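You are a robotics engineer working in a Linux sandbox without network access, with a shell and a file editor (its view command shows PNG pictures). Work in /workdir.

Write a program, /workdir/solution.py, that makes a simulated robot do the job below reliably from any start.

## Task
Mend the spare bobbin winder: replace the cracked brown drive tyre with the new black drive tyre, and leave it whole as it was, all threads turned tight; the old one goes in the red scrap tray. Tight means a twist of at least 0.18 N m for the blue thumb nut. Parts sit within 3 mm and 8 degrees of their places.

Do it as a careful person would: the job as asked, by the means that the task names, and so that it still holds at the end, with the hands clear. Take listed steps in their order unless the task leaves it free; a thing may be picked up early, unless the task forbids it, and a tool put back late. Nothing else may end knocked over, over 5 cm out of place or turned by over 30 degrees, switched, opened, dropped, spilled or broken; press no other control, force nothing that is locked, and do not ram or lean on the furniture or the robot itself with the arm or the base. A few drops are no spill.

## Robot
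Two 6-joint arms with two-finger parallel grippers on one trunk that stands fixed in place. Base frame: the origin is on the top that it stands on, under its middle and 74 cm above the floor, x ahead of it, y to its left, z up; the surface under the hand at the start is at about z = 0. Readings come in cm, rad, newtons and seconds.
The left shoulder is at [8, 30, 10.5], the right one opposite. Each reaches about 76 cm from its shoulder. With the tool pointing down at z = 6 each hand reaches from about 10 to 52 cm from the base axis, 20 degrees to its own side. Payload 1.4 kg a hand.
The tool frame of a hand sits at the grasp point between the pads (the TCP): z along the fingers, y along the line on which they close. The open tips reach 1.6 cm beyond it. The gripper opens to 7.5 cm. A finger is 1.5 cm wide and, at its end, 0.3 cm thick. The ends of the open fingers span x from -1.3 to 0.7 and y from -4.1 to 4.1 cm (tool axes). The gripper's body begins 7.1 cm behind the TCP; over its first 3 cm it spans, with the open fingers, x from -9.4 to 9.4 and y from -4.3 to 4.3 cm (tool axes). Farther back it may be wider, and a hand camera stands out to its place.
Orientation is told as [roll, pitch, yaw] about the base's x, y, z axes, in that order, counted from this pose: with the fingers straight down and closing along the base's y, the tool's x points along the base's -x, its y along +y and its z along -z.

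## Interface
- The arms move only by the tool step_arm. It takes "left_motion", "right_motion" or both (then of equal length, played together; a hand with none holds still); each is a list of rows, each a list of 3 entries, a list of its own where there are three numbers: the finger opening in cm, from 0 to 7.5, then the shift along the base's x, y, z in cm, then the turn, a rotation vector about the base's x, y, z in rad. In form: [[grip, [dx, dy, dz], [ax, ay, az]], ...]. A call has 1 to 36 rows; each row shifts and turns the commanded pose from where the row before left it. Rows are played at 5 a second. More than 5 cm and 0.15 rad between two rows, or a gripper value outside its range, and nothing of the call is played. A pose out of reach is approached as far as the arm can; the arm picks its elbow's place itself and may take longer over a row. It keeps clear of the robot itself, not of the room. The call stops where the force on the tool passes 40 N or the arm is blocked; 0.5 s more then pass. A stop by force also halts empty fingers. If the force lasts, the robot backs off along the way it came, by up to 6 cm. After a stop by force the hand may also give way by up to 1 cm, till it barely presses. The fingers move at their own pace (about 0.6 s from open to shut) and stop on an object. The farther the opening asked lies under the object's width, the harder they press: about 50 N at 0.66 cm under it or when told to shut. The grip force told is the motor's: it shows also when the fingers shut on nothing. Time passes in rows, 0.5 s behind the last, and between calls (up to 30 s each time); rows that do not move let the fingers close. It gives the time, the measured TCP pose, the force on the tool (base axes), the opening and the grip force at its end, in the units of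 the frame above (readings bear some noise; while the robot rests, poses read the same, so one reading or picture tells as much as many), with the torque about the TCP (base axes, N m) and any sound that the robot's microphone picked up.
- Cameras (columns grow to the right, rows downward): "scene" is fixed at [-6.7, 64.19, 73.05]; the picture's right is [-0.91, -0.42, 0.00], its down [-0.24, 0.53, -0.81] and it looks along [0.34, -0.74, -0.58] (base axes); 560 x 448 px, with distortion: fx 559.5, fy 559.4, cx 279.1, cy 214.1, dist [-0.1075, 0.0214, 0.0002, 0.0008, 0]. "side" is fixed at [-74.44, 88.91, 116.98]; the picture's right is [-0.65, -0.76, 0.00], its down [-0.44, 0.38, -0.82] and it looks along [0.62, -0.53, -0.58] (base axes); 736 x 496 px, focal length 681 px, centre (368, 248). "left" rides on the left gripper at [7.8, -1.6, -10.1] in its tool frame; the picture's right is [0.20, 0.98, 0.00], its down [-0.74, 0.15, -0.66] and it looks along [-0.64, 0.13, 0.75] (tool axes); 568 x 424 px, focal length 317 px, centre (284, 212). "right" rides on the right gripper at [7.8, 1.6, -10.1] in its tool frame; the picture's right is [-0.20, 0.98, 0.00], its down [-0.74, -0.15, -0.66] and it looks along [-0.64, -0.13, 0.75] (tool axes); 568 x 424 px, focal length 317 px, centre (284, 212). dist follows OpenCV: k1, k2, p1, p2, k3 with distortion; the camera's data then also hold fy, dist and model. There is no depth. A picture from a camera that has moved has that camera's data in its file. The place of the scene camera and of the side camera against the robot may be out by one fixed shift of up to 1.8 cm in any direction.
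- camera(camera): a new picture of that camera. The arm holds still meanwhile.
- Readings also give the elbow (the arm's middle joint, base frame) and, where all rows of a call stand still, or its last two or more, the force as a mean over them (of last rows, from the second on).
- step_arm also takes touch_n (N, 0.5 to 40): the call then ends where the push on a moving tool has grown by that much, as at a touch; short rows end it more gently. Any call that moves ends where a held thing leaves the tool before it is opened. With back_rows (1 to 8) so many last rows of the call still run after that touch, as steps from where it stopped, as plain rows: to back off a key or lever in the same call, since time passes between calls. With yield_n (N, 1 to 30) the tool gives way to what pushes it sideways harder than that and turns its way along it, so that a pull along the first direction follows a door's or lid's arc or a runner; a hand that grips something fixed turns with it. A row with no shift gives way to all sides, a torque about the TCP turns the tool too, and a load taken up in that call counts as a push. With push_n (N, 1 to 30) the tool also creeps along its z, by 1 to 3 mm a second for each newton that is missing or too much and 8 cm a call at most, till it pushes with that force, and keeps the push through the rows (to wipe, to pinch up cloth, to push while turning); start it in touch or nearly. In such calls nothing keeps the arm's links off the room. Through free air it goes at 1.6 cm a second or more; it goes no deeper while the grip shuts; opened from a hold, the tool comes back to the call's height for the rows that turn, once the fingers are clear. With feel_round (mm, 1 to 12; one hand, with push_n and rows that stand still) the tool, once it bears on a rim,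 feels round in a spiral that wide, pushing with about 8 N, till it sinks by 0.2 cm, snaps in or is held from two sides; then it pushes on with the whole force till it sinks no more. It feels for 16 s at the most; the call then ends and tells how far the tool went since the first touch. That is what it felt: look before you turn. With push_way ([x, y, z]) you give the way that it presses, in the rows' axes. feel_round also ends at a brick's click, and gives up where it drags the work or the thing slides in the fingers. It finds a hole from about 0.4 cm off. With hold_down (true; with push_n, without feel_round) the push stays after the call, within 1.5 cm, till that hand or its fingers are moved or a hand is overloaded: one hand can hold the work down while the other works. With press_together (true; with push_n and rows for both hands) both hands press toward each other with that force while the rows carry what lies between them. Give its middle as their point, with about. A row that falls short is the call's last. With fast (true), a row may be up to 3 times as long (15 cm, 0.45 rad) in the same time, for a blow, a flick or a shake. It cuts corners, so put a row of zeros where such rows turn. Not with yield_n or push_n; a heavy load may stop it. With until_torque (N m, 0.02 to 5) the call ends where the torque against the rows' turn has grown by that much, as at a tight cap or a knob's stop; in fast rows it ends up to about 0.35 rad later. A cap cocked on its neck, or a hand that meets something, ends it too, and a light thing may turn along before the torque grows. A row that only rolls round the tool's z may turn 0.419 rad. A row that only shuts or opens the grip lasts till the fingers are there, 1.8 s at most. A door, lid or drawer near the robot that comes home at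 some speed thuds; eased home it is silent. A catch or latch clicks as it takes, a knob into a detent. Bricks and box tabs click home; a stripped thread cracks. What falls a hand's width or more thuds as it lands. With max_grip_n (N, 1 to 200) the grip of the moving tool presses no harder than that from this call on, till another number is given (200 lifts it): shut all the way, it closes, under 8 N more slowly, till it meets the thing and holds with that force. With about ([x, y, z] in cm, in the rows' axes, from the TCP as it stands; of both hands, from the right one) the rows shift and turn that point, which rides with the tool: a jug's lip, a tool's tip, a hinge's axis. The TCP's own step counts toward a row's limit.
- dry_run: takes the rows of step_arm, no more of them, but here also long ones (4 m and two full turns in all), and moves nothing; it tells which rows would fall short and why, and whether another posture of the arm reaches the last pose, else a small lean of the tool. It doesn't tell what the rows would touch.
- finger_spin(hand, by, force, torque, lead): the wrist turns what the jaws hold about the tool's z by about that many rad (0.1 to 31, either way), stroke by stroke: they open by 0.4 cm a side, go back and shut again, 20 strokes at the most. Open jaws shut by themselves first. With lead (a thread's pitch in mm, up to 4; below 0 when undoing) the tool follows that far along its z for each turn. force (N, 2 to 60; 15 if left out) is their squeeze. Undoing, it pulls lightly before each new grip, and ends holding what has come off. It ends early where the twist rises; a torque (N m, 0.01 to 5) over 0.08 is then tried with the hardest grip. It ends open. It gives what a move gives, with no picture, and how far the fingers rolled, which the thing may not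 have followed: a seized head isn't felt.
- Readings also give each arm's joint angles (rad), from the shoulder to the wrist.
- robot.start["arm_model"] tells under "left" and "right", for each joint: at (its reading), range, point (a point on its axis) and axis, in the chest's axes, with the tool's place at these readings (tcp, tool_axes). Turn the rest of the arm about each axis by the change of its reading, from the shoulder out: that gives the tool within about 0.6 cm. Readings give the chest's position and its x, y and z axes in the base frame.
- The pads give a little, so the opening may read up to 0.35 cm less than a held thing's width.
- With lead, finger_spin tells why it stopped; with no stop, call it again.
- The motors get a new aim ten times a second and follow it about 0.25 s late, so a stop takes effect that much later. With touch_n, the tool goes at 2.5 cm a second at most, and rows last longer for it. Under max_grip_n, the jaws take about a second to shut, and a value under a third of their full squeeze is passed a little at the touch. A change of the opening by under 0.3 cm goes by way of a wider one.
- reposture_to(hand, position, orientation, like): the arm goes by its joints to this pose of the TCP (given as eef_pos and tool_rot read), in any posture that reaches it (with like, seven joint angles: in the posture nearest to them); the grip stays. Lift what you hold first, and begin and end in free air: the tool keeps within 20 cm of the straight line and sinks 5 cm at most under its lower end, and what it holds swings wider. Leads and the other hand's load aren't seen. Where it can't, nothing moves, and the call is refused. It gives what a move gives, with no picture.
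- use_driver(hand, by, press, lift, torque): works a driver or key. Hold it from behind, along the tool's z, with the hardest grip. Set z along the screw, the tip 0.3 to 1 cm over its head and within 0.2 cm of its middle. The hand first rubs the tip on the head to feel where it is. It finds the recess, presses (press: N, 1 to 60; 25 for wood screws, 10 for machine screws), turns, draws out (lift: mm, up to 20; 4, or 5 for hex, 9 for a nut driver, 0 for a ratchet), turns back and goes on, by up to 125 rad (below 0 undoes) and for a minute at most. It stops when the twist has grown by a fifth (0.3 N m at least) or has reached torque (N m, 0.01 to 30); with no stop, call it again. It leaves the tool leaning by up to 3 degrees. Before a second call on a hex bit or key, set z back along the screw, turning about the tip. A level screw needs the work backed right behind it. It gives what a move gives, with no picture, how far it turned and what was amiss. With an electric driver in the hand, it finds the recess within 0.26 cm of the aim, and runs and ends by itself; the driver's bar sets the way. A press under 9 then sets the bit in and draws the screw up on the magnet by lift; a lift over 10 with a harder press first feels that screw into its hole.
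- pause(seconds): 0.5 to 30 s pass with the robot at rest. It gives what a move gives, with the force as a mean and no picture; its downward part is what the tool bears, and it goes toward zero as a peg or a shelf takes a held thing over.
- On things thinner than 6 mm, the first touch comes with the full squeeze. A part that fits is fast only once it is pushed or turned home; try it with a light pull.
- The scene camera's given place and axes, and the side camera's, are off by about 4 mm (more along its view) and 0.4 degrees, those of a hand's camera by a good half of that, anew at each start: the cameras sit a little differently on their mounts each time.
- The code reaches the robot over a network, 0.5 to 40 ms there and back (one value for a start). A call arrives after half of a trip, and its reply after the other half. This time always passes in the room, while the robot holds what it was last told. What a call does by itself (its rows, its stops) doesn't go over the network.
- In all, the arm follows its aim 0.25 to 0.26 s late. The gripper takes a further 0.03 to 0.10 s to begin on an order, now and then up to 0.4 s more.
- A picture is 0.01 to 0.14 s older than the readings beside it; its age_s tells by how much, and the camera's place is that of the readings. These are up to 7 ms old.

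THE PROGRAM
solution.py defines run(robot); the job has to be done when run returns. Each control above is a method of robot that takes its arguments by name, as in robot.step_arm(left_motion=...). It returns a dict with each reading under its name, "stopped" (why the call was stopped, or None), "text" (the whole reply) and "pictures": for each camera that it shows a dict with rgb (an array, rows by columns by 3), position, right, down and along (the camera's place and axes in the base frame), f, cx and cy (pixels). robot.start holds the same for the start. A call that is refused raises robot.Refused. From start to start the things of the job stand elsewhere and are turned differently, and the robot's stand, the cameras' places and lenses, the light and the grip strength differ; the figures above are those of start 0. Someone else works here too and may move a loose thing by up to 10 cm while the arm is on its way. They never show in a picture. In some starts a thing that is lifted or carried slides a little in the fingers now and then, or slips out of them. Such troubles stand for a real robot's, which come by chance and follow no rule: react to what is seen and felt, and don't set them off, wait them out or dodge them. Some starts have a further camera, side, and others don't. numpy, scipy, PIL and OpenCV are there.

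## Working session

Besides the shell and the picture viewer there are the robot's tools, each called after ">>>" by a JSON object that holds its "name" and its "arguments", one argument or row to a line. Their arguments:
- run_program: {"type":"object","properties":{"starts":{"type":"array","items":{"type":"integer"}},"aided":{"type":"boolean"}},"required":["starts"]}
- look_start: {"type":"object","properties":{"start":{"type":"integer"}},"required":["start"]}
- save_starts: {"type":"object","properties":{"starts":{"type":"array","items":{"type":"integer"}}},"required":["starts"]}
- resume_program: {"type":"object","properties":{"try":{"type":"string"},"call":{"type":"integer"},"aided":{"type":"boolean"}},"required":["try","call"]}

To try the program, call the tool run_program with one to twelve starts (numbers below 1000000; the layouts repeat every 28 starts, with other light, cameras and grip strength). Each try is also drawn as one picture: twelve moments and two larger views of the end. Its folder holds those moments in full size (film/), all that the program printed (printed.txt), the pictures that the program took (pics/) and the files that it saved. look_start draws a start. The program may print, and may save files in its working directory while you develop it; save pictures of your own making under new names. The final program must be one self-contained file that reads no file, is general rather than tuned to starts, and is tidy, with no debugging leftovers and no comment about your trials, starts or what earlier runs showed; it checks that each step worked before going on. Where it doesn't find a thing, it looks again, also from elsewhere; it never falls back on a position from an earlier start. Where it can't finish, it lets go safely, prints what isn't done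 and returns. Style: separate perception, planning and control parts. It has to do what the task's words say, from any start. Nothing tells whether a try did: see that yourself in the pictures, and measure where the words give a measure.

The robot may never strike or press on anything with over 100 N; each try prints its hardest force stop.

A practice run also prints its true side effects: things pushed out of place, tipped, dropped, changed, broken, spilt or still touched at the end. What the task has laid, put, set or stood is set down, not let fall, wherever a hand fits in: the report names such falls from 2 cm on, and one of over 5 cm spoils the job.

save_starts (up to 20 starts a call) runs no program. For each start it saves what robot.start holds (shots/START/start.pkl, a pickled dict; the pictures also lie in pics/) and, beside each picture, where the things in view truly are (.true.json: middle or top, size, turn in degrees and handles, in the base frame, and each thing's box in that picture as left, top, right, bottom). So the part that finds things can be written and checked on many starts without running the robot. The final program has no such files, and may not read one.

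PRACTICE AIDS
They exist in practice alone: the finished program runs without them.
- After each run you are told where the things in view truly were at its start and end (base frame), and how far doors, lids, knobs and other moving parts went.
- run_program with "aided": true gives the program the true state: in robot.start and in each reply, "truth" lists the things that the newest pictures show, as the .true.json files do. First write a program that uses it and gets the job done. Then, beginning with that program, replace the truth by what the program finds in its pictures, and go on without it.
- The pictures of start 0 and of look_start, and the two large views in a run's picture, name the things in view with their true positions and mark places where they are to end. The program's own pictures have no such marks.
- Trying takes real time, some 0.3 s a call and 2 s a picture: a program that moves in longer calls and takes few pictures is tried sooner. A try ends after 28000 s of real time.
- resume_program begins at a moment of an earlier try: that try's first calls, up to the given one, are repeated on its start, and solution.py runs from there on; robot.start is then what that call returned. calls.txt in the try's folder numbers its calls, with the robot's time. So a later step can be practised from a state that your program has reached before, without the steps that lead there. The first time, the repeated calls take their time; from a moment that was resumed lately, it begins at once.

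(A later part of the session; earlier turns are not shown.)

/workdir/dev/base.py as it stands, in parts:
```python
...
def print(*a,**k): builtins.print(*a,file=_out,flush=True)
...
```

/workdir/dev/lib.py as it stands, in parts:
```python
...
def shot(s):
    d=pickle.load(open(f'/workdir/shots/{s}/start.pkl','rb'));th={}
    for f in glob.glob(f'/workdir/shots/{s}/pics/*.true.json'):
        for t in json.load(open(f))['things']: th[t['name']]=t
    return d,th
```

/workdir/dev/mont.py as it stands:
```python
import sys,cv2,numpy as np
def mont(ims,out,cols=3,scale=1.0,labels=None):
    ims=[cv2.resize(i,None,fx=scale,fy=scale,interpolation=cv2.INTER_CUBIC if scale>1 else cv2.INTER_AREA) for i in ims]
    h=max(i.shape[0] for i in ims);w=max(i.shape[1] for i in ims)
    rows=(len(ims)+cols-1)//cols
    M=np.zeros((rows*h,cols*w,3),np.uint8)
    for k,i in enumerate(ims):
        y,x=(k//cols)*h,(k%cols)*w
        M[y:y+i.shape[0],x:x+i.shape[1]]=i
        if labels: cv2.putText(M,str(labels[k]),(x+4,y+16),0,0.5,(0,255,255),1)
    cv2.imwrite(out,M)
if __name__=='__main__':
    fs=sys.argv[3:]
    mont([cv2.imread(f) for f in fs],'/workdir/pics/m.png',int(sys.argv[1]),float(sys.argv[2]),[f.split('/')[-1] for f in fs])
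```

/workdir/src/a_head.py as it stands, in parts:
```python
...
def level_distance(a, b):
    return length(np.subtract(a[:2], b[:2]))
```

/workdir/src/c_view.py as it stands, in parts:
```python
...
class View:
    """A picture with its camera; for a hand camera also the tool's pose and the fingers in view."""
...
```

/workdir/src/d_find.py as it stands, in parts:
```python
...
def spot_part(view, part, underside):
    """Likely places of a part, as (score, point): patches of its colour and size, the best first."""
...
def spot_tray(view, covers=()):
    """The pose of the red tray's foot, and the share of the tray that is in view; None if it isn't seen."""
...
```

View /workdir/pics/m.png

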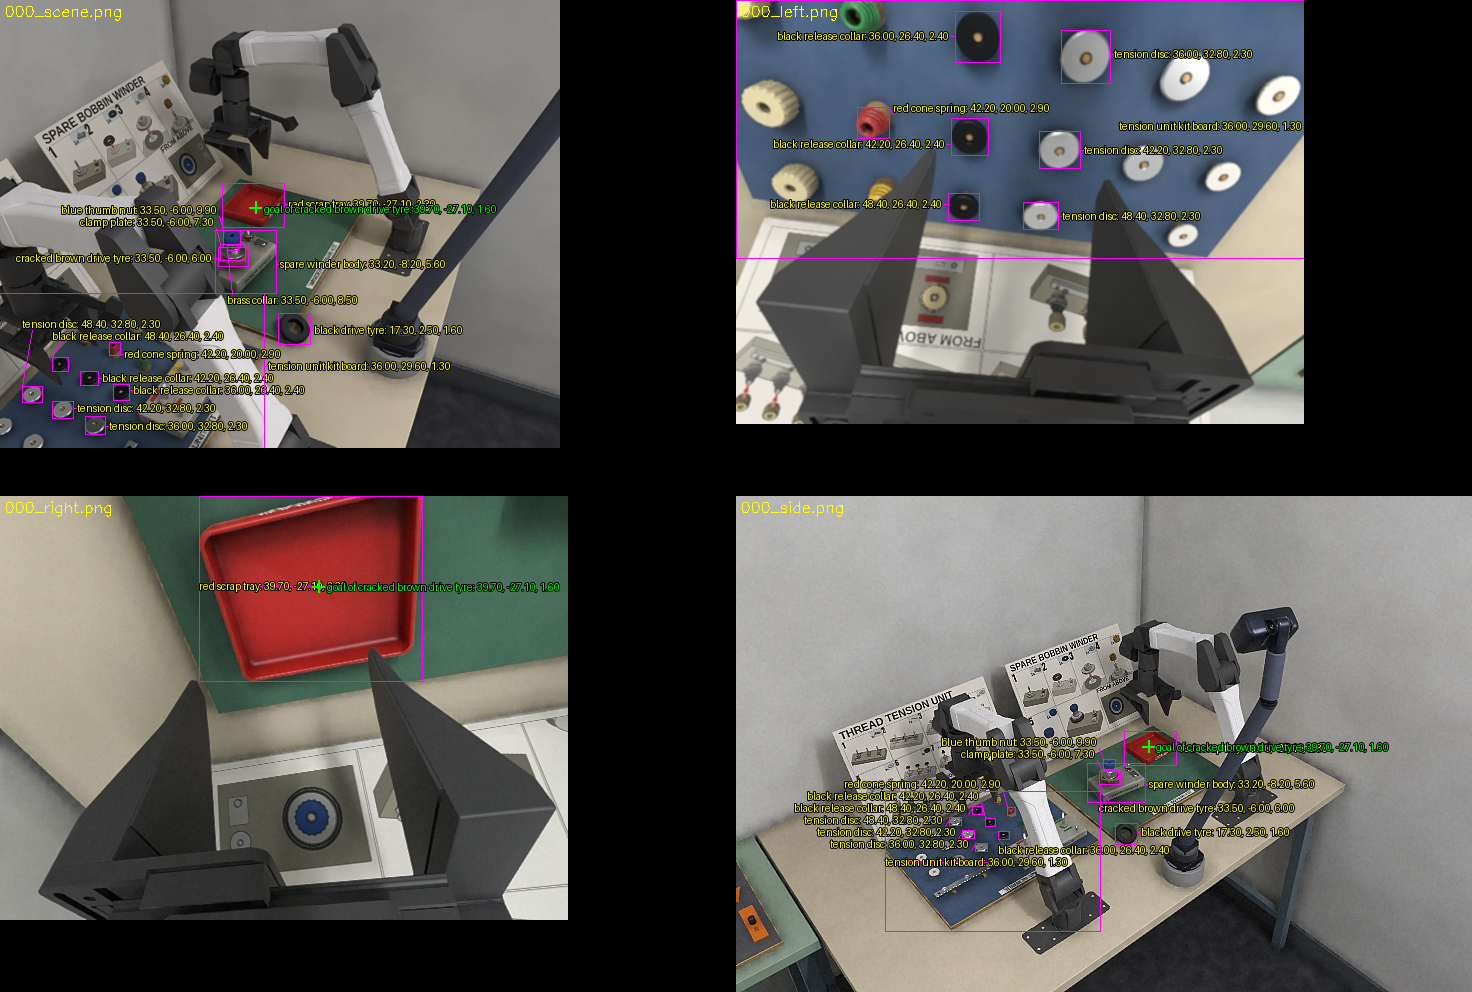

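```bash
cd /workdir; cat > dev/t_find.py <<'E'
exec(open('/workdir/dev/lib.py').read())
for s in range(28):
    d,th=shot(s); out=f'{s:2d} '
    for cam in ('scene','side'):
        if cam not in d['pictures']: continue
        v=View(d['pictures'][cam]); t0=time.time()
        out+=f'| {cam} '
        for part,name,z in ((NUT,'blue thumb nut',9.1),(NEW_TYRE,'black drive tyre',1.0)):
            c=th[name]['centre'] if name in th else (0,0,0)
            f=spot_part(v,part,z)
            out+=name[:3]+' '+','.join(f'{sc:.2f}/{level_distance(p,c):.1f}' for sc,p in f)+' '
        t=spot_tray(v); T=th.get('red scrap tray')
        out+='tray '+(f'{t[0]:.2f}/{level_distance(t[1].p,T["centre"]):.1f}/{(np.degrees(t[1].yaw)-T["yaw"]+90)%180-90:.0f} ' if t and T else '- ')
    print(out)
print(time.time()-t0)
E
python dev/t_find.py
```

```text
 0 | scene blu 0.96/1.2 bla 0.87/1.3,0.64/29.6,0.61/37.6 tray 1.00/1.5/1 | side blu 0.88/1.4,0.45/21.4 bla 0.92/1.4,0.75/58.5,0.73/33.5 tray 1.00/2.1/1 
 1 | scene blu 0.95/1.1,0.47/30.0 bla 0.93/1.2,0.60/29.3,0.57/22.8 tray - | side blu 0.91/2.1 bla 0.77/2.2,0.73/25.3,0.66/25.2 tray - 
 2 | scene blu 0.91/0.5,0.48/22.6 bla 0.85/0.5,0.69/22.9,0.60/19.8 tray - | side blu 0.86/0.6 bla 0.88/0.8,0.78/28.7,0.70/23.0 tray - 
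 3 | scene blu 0.94/1.8,0.54/33.0,0.41/36.2 bla 0.91/1.7,0.60/27.8,0.58/31.0 tray - | side blu 0.78/1.2 bla 0.91/1.3,0.65/24.2,0.61/31.6 tray - 
 4 | scene blu 0.94/1.1,0.43/37.6 bla 0.89/1.3,0.65/23.6,0.63/43.7 tray - | side blu 0.93/1.4 bla 0.82/1.4,0.74/42.7,0.70/20.4 tray - 
 5 | scene blu 0.91/1.0 bla 0.98/1.2,0.64/18.7,0.60/65.2 tray 1.00/0.8/3 | side blu 0.76/1.3 bla 0.91/1.3,0.70/18.2,0.68/15.2 tray 0.99/1.4/3 
 6 | scene blu 0.91/1.4 bla 0.92/1.1,0.60/29.5,0.60/22.0 tray - | side blu 0.93/0.8 bla 0.94/1.1,0.66/20.6,0.66/17.4 tray - 
 7 | scene blu 0.94/1.7,0.50/30.6 bla 0.92/1.8,0.67/25.0,0.66/44.3 tray - | side blu 0.88/0.4,0.47/32.3,0.45/27.6 bla 0.83/0.7,0.66/23.8,0.66/23.7 tray - 
 8 | scene blu 0.89/0.7 bla 0.85/0.9,0.74/31.4,0.73/16.9 tray 0.99/0.7/4 | side blu 0.81/1.8 bla 0.68/34.7,0.63/27.7,0.61/39.3 tray - 
 9 | scene blu 0.93/1.1,0.61/23.3 bla 0.95/1.0,0.72/22.9,0.66/20.5 tray 1.00/1.1/4 | side blu 0.84/2.0 bla 0.82/1.9,0.73/27.4,0.64/44.8 tray 1.00/2.6/4 
10 | scene blu 0.95/1.6,0.57/29.2,0.54/21.5 bla 0.96/1.4,0.66/22.9,0.66/40.7 tray - | side blu 0.85/0.9 bla 0.88/1.1,0.67/48.3,0.60/55.4 tray - 
11 | scene blu 0.95/1.1,0.55/36.0,0.51/39.0 bla 0.94/1.3,0.61/24.4,0.59/38.1 tray - | side blu 0.91/0.6,0.41/33.7 bla 0.73/0.5,0.70/47.8,0.69/25.2 tray - 
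12 | scene blu 0.93/0.7,0.47/30.0,0.45/25.7 bla 0.91/1.1,0.68/21.8,0.60/41.0 tray - | side blu 0.86/0.8 bla 0.92/1.0,0.82/45.9,0.67/41.0 tray - 
13 | scene blu 0.90/2.2,0.43/24.2 bla 0.91/2.3,0.70/33.2,0.69/28.3 tray - | side blu 0.85/1.0 bla 0.81/1.2,0.77/36.3,0.65/14.7 tray - 
14 | scene blu 0.95/0.8,0.43/27.2 bla 0.84/0.7,0.63/12.8,0.60/39.7 tray - | side blu 0.68/2.0 bla 0.83/1.9,0.71/23.4,0.70/12.7 tray - 
15 | scene blu 0.93/0.8,0.50/21.9 bla 0.88/0.4,0.71/17.4,0.60/54.6 tray 0.99/1.5/-2 | side blu 0.90/0.2 bla 0.73/15.3,0.73/0.8,0.68/52.6 tray 1.00/0.7/-2 
16 | scene blu 0.93/0.8 bla 0.94/1.0,0.75/42.6,0.66/29.7 tray - | side blu 0.90/0.6 bla 0.77/0.6,0.74/51.6,0.69/25.2 tray - 
17 | scene blu 0.91/1.0,0.41/30.0,0.41/22.9 bla 0.96/0.9,0.74/10.5,0.70/29.7 tray 1.00/1.2/-3 | side blu 0.90/1.1 bla 0.91/1.1,0.77/10.4,0.65/36.5 tray 0.99/1.1/-3 
18 | scene blu 0.91/2.0,0.52/20.8,0.45/27.2 bla 0.89/2.0,0.68/27.9,0.63/37.7 tray - | side blu 0.93/1.7 bla 0.94/1.7,0.80/48.2,0.64/20.9 tray - 
19 | scene blu 0.93/1.6,0.44/34.8 bla 0.90/1.9,0.61/24.6,0.60/35.2 tray - | side blu 0.91/1.0 bla 0.91/1.2,0.72/45.8,0.64/25.5 tray - 
20 | scene blu 0.84/0.7 bla 0.85/20.3,0.67/22.9,0.65/1.3 tray - | side blu 0.93/0.6,0.64/32.9,0.43/23.1 bla 0.88/1.1,0.78/21.3,0.54/55.0 tray - 
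21 | scene blu 0.86/1.9 bla 0.90/1.9,0.74/19.0,0.67/42.8 tray 1.00/2.7/1 | side blu 0.90/1.1 bla 0.91/1.1,0.85/24.6,0.58/35.9 tray 0.99/1.4/1 
22 | scene blu 0.95/1.2 bla 0.92/1.4,0.72/31.3,0.70/20.2 tray - | side blu 0.94/1.1,0.54/30.9,0.46/19.3 bla 0.87/1.4,0.72/17.8,0.53/48.6 tray - 
23 | scene blu 0.92/1.1 bla 0.95/1.1,0.70/18.0,0.59/57.4 tray - | side blu 0.89/1.1,0.57/34.7 bla 0.87/25.3,0.86/1.1,0.66/29.9 tray - 
24 | scene blu 0.84/1.3 bla 0.89/1.2,0.68/48.0,0.66/55.7 tray - | side blu 0.93/1.8,0.51/30.8,0.44/18.3 bla 0.86/1.4,0.69/27.2,0.66/44.2 tray - 
25 | scene blu 0.86/1.1,0.56/22.4 bla 0.76/27.6,0.75/30.2,0.72/30.0 tray - | side blu 0.46/1.2 bla 0.81/28.0,0.80/29.9,0.65/20.2 tray - 
26 | scene blu 0.89/1.9 bla 0.88/1.7,0.67/17.8,0.63/18.9 tray - | side blu 0.93/1.6 bla 0.74/17.4,0.73/22.9,0.63/35.6 tray - 
27 | scene blu 0.94/2.2,0.59/25.7 bla 0.88/2.2,0.67/32.1,0.62/49.6 tray - | side blu 0.90/0.9 bla 0.73/0.7,0.64/36.2,0.62/24.7 tray - 
0.19500136375427246
```

```bash
cd /workdir; cat > dev/t_find.py <<'E'
exec(open('/workdir/dev/lib.py').read())
for s in range(28):
    d,th=shot(s); out=f'{s:2d} '
    for cam in ('scene','side'):
        v=View(d['pictures'][cam]); t0=time.time()
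        t=spot_tray(v); T=th.get('scrap tray')
        out+='tray '+(f'{t[0]:.2f}/{level_distance(t[1].p,T["top"]):.1f}/{(np.degrees(t[1].yaw)-T["yaw"]+90)%180-90:.0f} ' if t and T else '- ')
    w=th['spare winder body']
    print(out, T['top'],T['size'],'nut',th['blue thumb nut']['centre'],'yaw',w['yaw'],'tyre',th.get('black drive tyre',{}).get('centre'),th.get('black drive tyre',{}).get('tilt'))
E
python dev/t_find.py
```

```text
 0 tray 1.00/1.5/1 tray 1.00/2.1/1  [39.7, -27.1, 1.6] [11.4, 9.4] nut [33.5, -6.0, 9.9] yaw -98.0 tyre [17.3, 2.5, 1.6] 23
 1 tray 1.00/1.4/0 tray 0.99/2.7/0  [34.9, -12.6, 1.6] [11.4, 9.4] nut [24.4, 9.5, 9.9] yaw -79.0 tyre [23.9, -11.2, 1.8] 0
 2 tray 0.98/0.6/-4 tray 0.98/1.1/-4  [32.7, -14.7, 1.6] [11.4, 9.4] nut [37.1, 5.5, 9.9] yaw -139.0 tyre [18.9, -15.5, 1.8] 0
 3 tray 0.99/2.1/-2 tray 0.99/1.3/-2  [37.2, -16.7, 1.6] [11.4, 9.4] nut [21.0, 5.6, 9.9] yaw -69.0 tyre [27.2, -11.2, 1.8] 0
 4 tray 0.99/2.1/0 tray 0.99/2.1/0  [36.1, -10.1, 1.6] [11.4, 9.4] nut [23.8, 6.7, 9.9] yaw -83.0 tyre [21.7, -16.1, 1.8] 0
 5 tray 1.00/0.8/3 tray 0.99/1.4/3  [34.0, -14.2, 1.6] [11.4, 9.4] nut [27.8, 11.1, 9.9] yaw -85.0 tyre [14.5, 12.7, 1.8] 0
 6 tray 0.97/2.4/-0 tray 1.00/0.7/-0  [30.1, -31.8, 1.6] [11.4, 9.4] nut [35.9, -5.8, 9.9] yaw -70.0 tyre [20.6, -13.1, 1.8] 0
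 7 tray 0.99/1.8/-2 tray 0.99/0.4/-2  [41.7, -19.1, 1.6] [11.4, 9.4] nut [30.8, 4.0, 9.9] yaw -76.0 tyre [23.3, -13.5, 1.8] 0
 8 tray 0.99/0.7/4 tray -  [33.1, -14.2, 1.6] [11.4, 9.4] nut [25.8, 11.0, 9.9] yaw -101.0 tyre [14.2, -12.3, 1.8] 0
 9 tray 1.00/1.1/4 tray 1.00/2.6/4  [39.7, -27.2, 1.6] [11.4, 9.4] nut [36.3, -5.6, 9.9] yaw -85.0 tyre [20.4, -8.2, 1.8] 0
10 tray 1.00/1.4/-2 tray 0.99/1.1/-2  [32.2, -10.4, 1.6] [11.4, 9.4] nut [37.8, 7.0, 9.9] yaw -129.0 tyre [21.7, 9.8, 1.8] 0
11 tray 1.00/1.5/1 tray 1.00/1.0/1  [34.8, -15.7, 1.6] [11.4, 9.4] nut [20.2, 8.4, 9.9] yaw -93.0 tyre [16.1, -13.4, 1.8] 0
12 tray 0.99/1.1/2 tray 0.99/1.3/2  [39.8, -16.3, 1.6] [11.4, 9.4] nut [28.1, 5.5, 9.9] yaw -74.0 tyre [19.1, -13.3, 1.8] 0
13 tray 0.97/2.8/3 tray 0.97/1.6/3  [26.7, -17.2, 1.6] [11.4, 9.4] nut [30.9, 5.3, 9.9] yaw -108.0 tyre [20.3, 0.1, 1.8] 0
14 tray 0.92/0.9/0 tray 0.41/2.9/-7  [37.1, -14.6, 1.6] [11.4, 9.4] nut [23.6, 5.7, 9.9] yaw -59.0 tyre [11.7, 5.7, 1.6] 23
15 tray 0.99/1.5/-2 tray 1.00/0.7/-2  [35.6, -26.2, 1.6] [11.4, 9.4] nut [25.9, -1.9, 9.9] yaw -80.0 tyre [16.4, -19.6, 1.8] 0
16 tray 0.99/0.9/-8 tray 0.99/1.3/-8  [16.8, 2.4, 1.4] [11.4, 9.4] nut [35.8, 4.0, 9.9] yaw -106.0 tyre [28.5, -13.4, 1.8] 0
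17 tray 1.00/1.2/-3 tray 0.99/1.1/-3  [36.8, -20.6, 1.6] [11.4, 9.4] nut [27.8, 2.1, 9.9] yaw -47.0 tyre [11.3, 2.0, 1.3] 15
18 tray 0.98/2.3/-4 tray 0.98/2.3/3  [37.3, -13.4, 1.6] [11.4, 9.4] nut [38.7, 6.1, 9.9] yaw -131.0 tyre [25.5, -13.4, 1.8] 0
19 tray 0.98/0.8/-2 tray 0.99/0.5/-2  [40.1, -18.4, 1.6] [11.4, 9.4] nut [30.0, 4.9, 9.9] yaw -105.0 tyre [22.9, -14.1, 1.8] 0
20 tray 0.98/1.5/0 tray 0.99/0.8/0  [23.8, -9.7, 1.6] [11.4, 9.4] nut [33.0, 11.9, 9.9] yaw -93.0 tyre [18.9, 12.9, 1.5] 20
21 tray 1.00/2.7/1 tray 0.99/1.4/1  [37.5, -16.3, 1.6] [11.4, 9.4] nut [28.0, 6.4, 9.9] yaw -87.0 tyre [18.1, 8.6, 1.8] 0
22 tray 0.99/1.0/2 tray 1.00/1.0/2  [42.2, -15.6, 1.6] [11.4, 9.4] nut [37.7, 5.2, 9.9] yaw -43.0 tyre [21.4, 0.8, 1.8] 0
23 tray - tray 0.95/1.0/-4  [18.4, -4.7, 1.6] [11.4, 9.4] nut [33.4, 5.0, 9.9] yaw -103.0 tyre [23.4, 11.6, 1.8] 0
24 tray 0.97/1.0/2 tray 0.98/2.0/2  [35.8, -12.0, 1.6] [11.4, 9.4] nut [36.9, 8.5, 9.9] yaw -81.0 tyre [25.4, 11.6, 1.8] 0
25 tray 0.97/2.4/4 tray 0.97/1.4/4  [24.8, -15.9, 1.6] [11.4, 9.4] nut [34.4, 4.1, 9.9] yaw -101.0 tyre [25.1, 9.8, 1.8] 0
26 tray 0.99/1.9/2 tray 0.97/2.4/2  [32.5, -16.6, 1.6] [11.4, 9.4] nut [27.8, 5.9, 9.9] yaw -78.0 tyre [16.2, 8.5, 1.7] 25
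27 tray 0.97/2.4/3 tray 0.99/0.9/-4  [23.8, -14.6, 1.6] [11.4, 9.4] nut [31.4, 4.5, 9.9] yaw -77.0 tyre [15.9, -3.6, 1.7] 23
```

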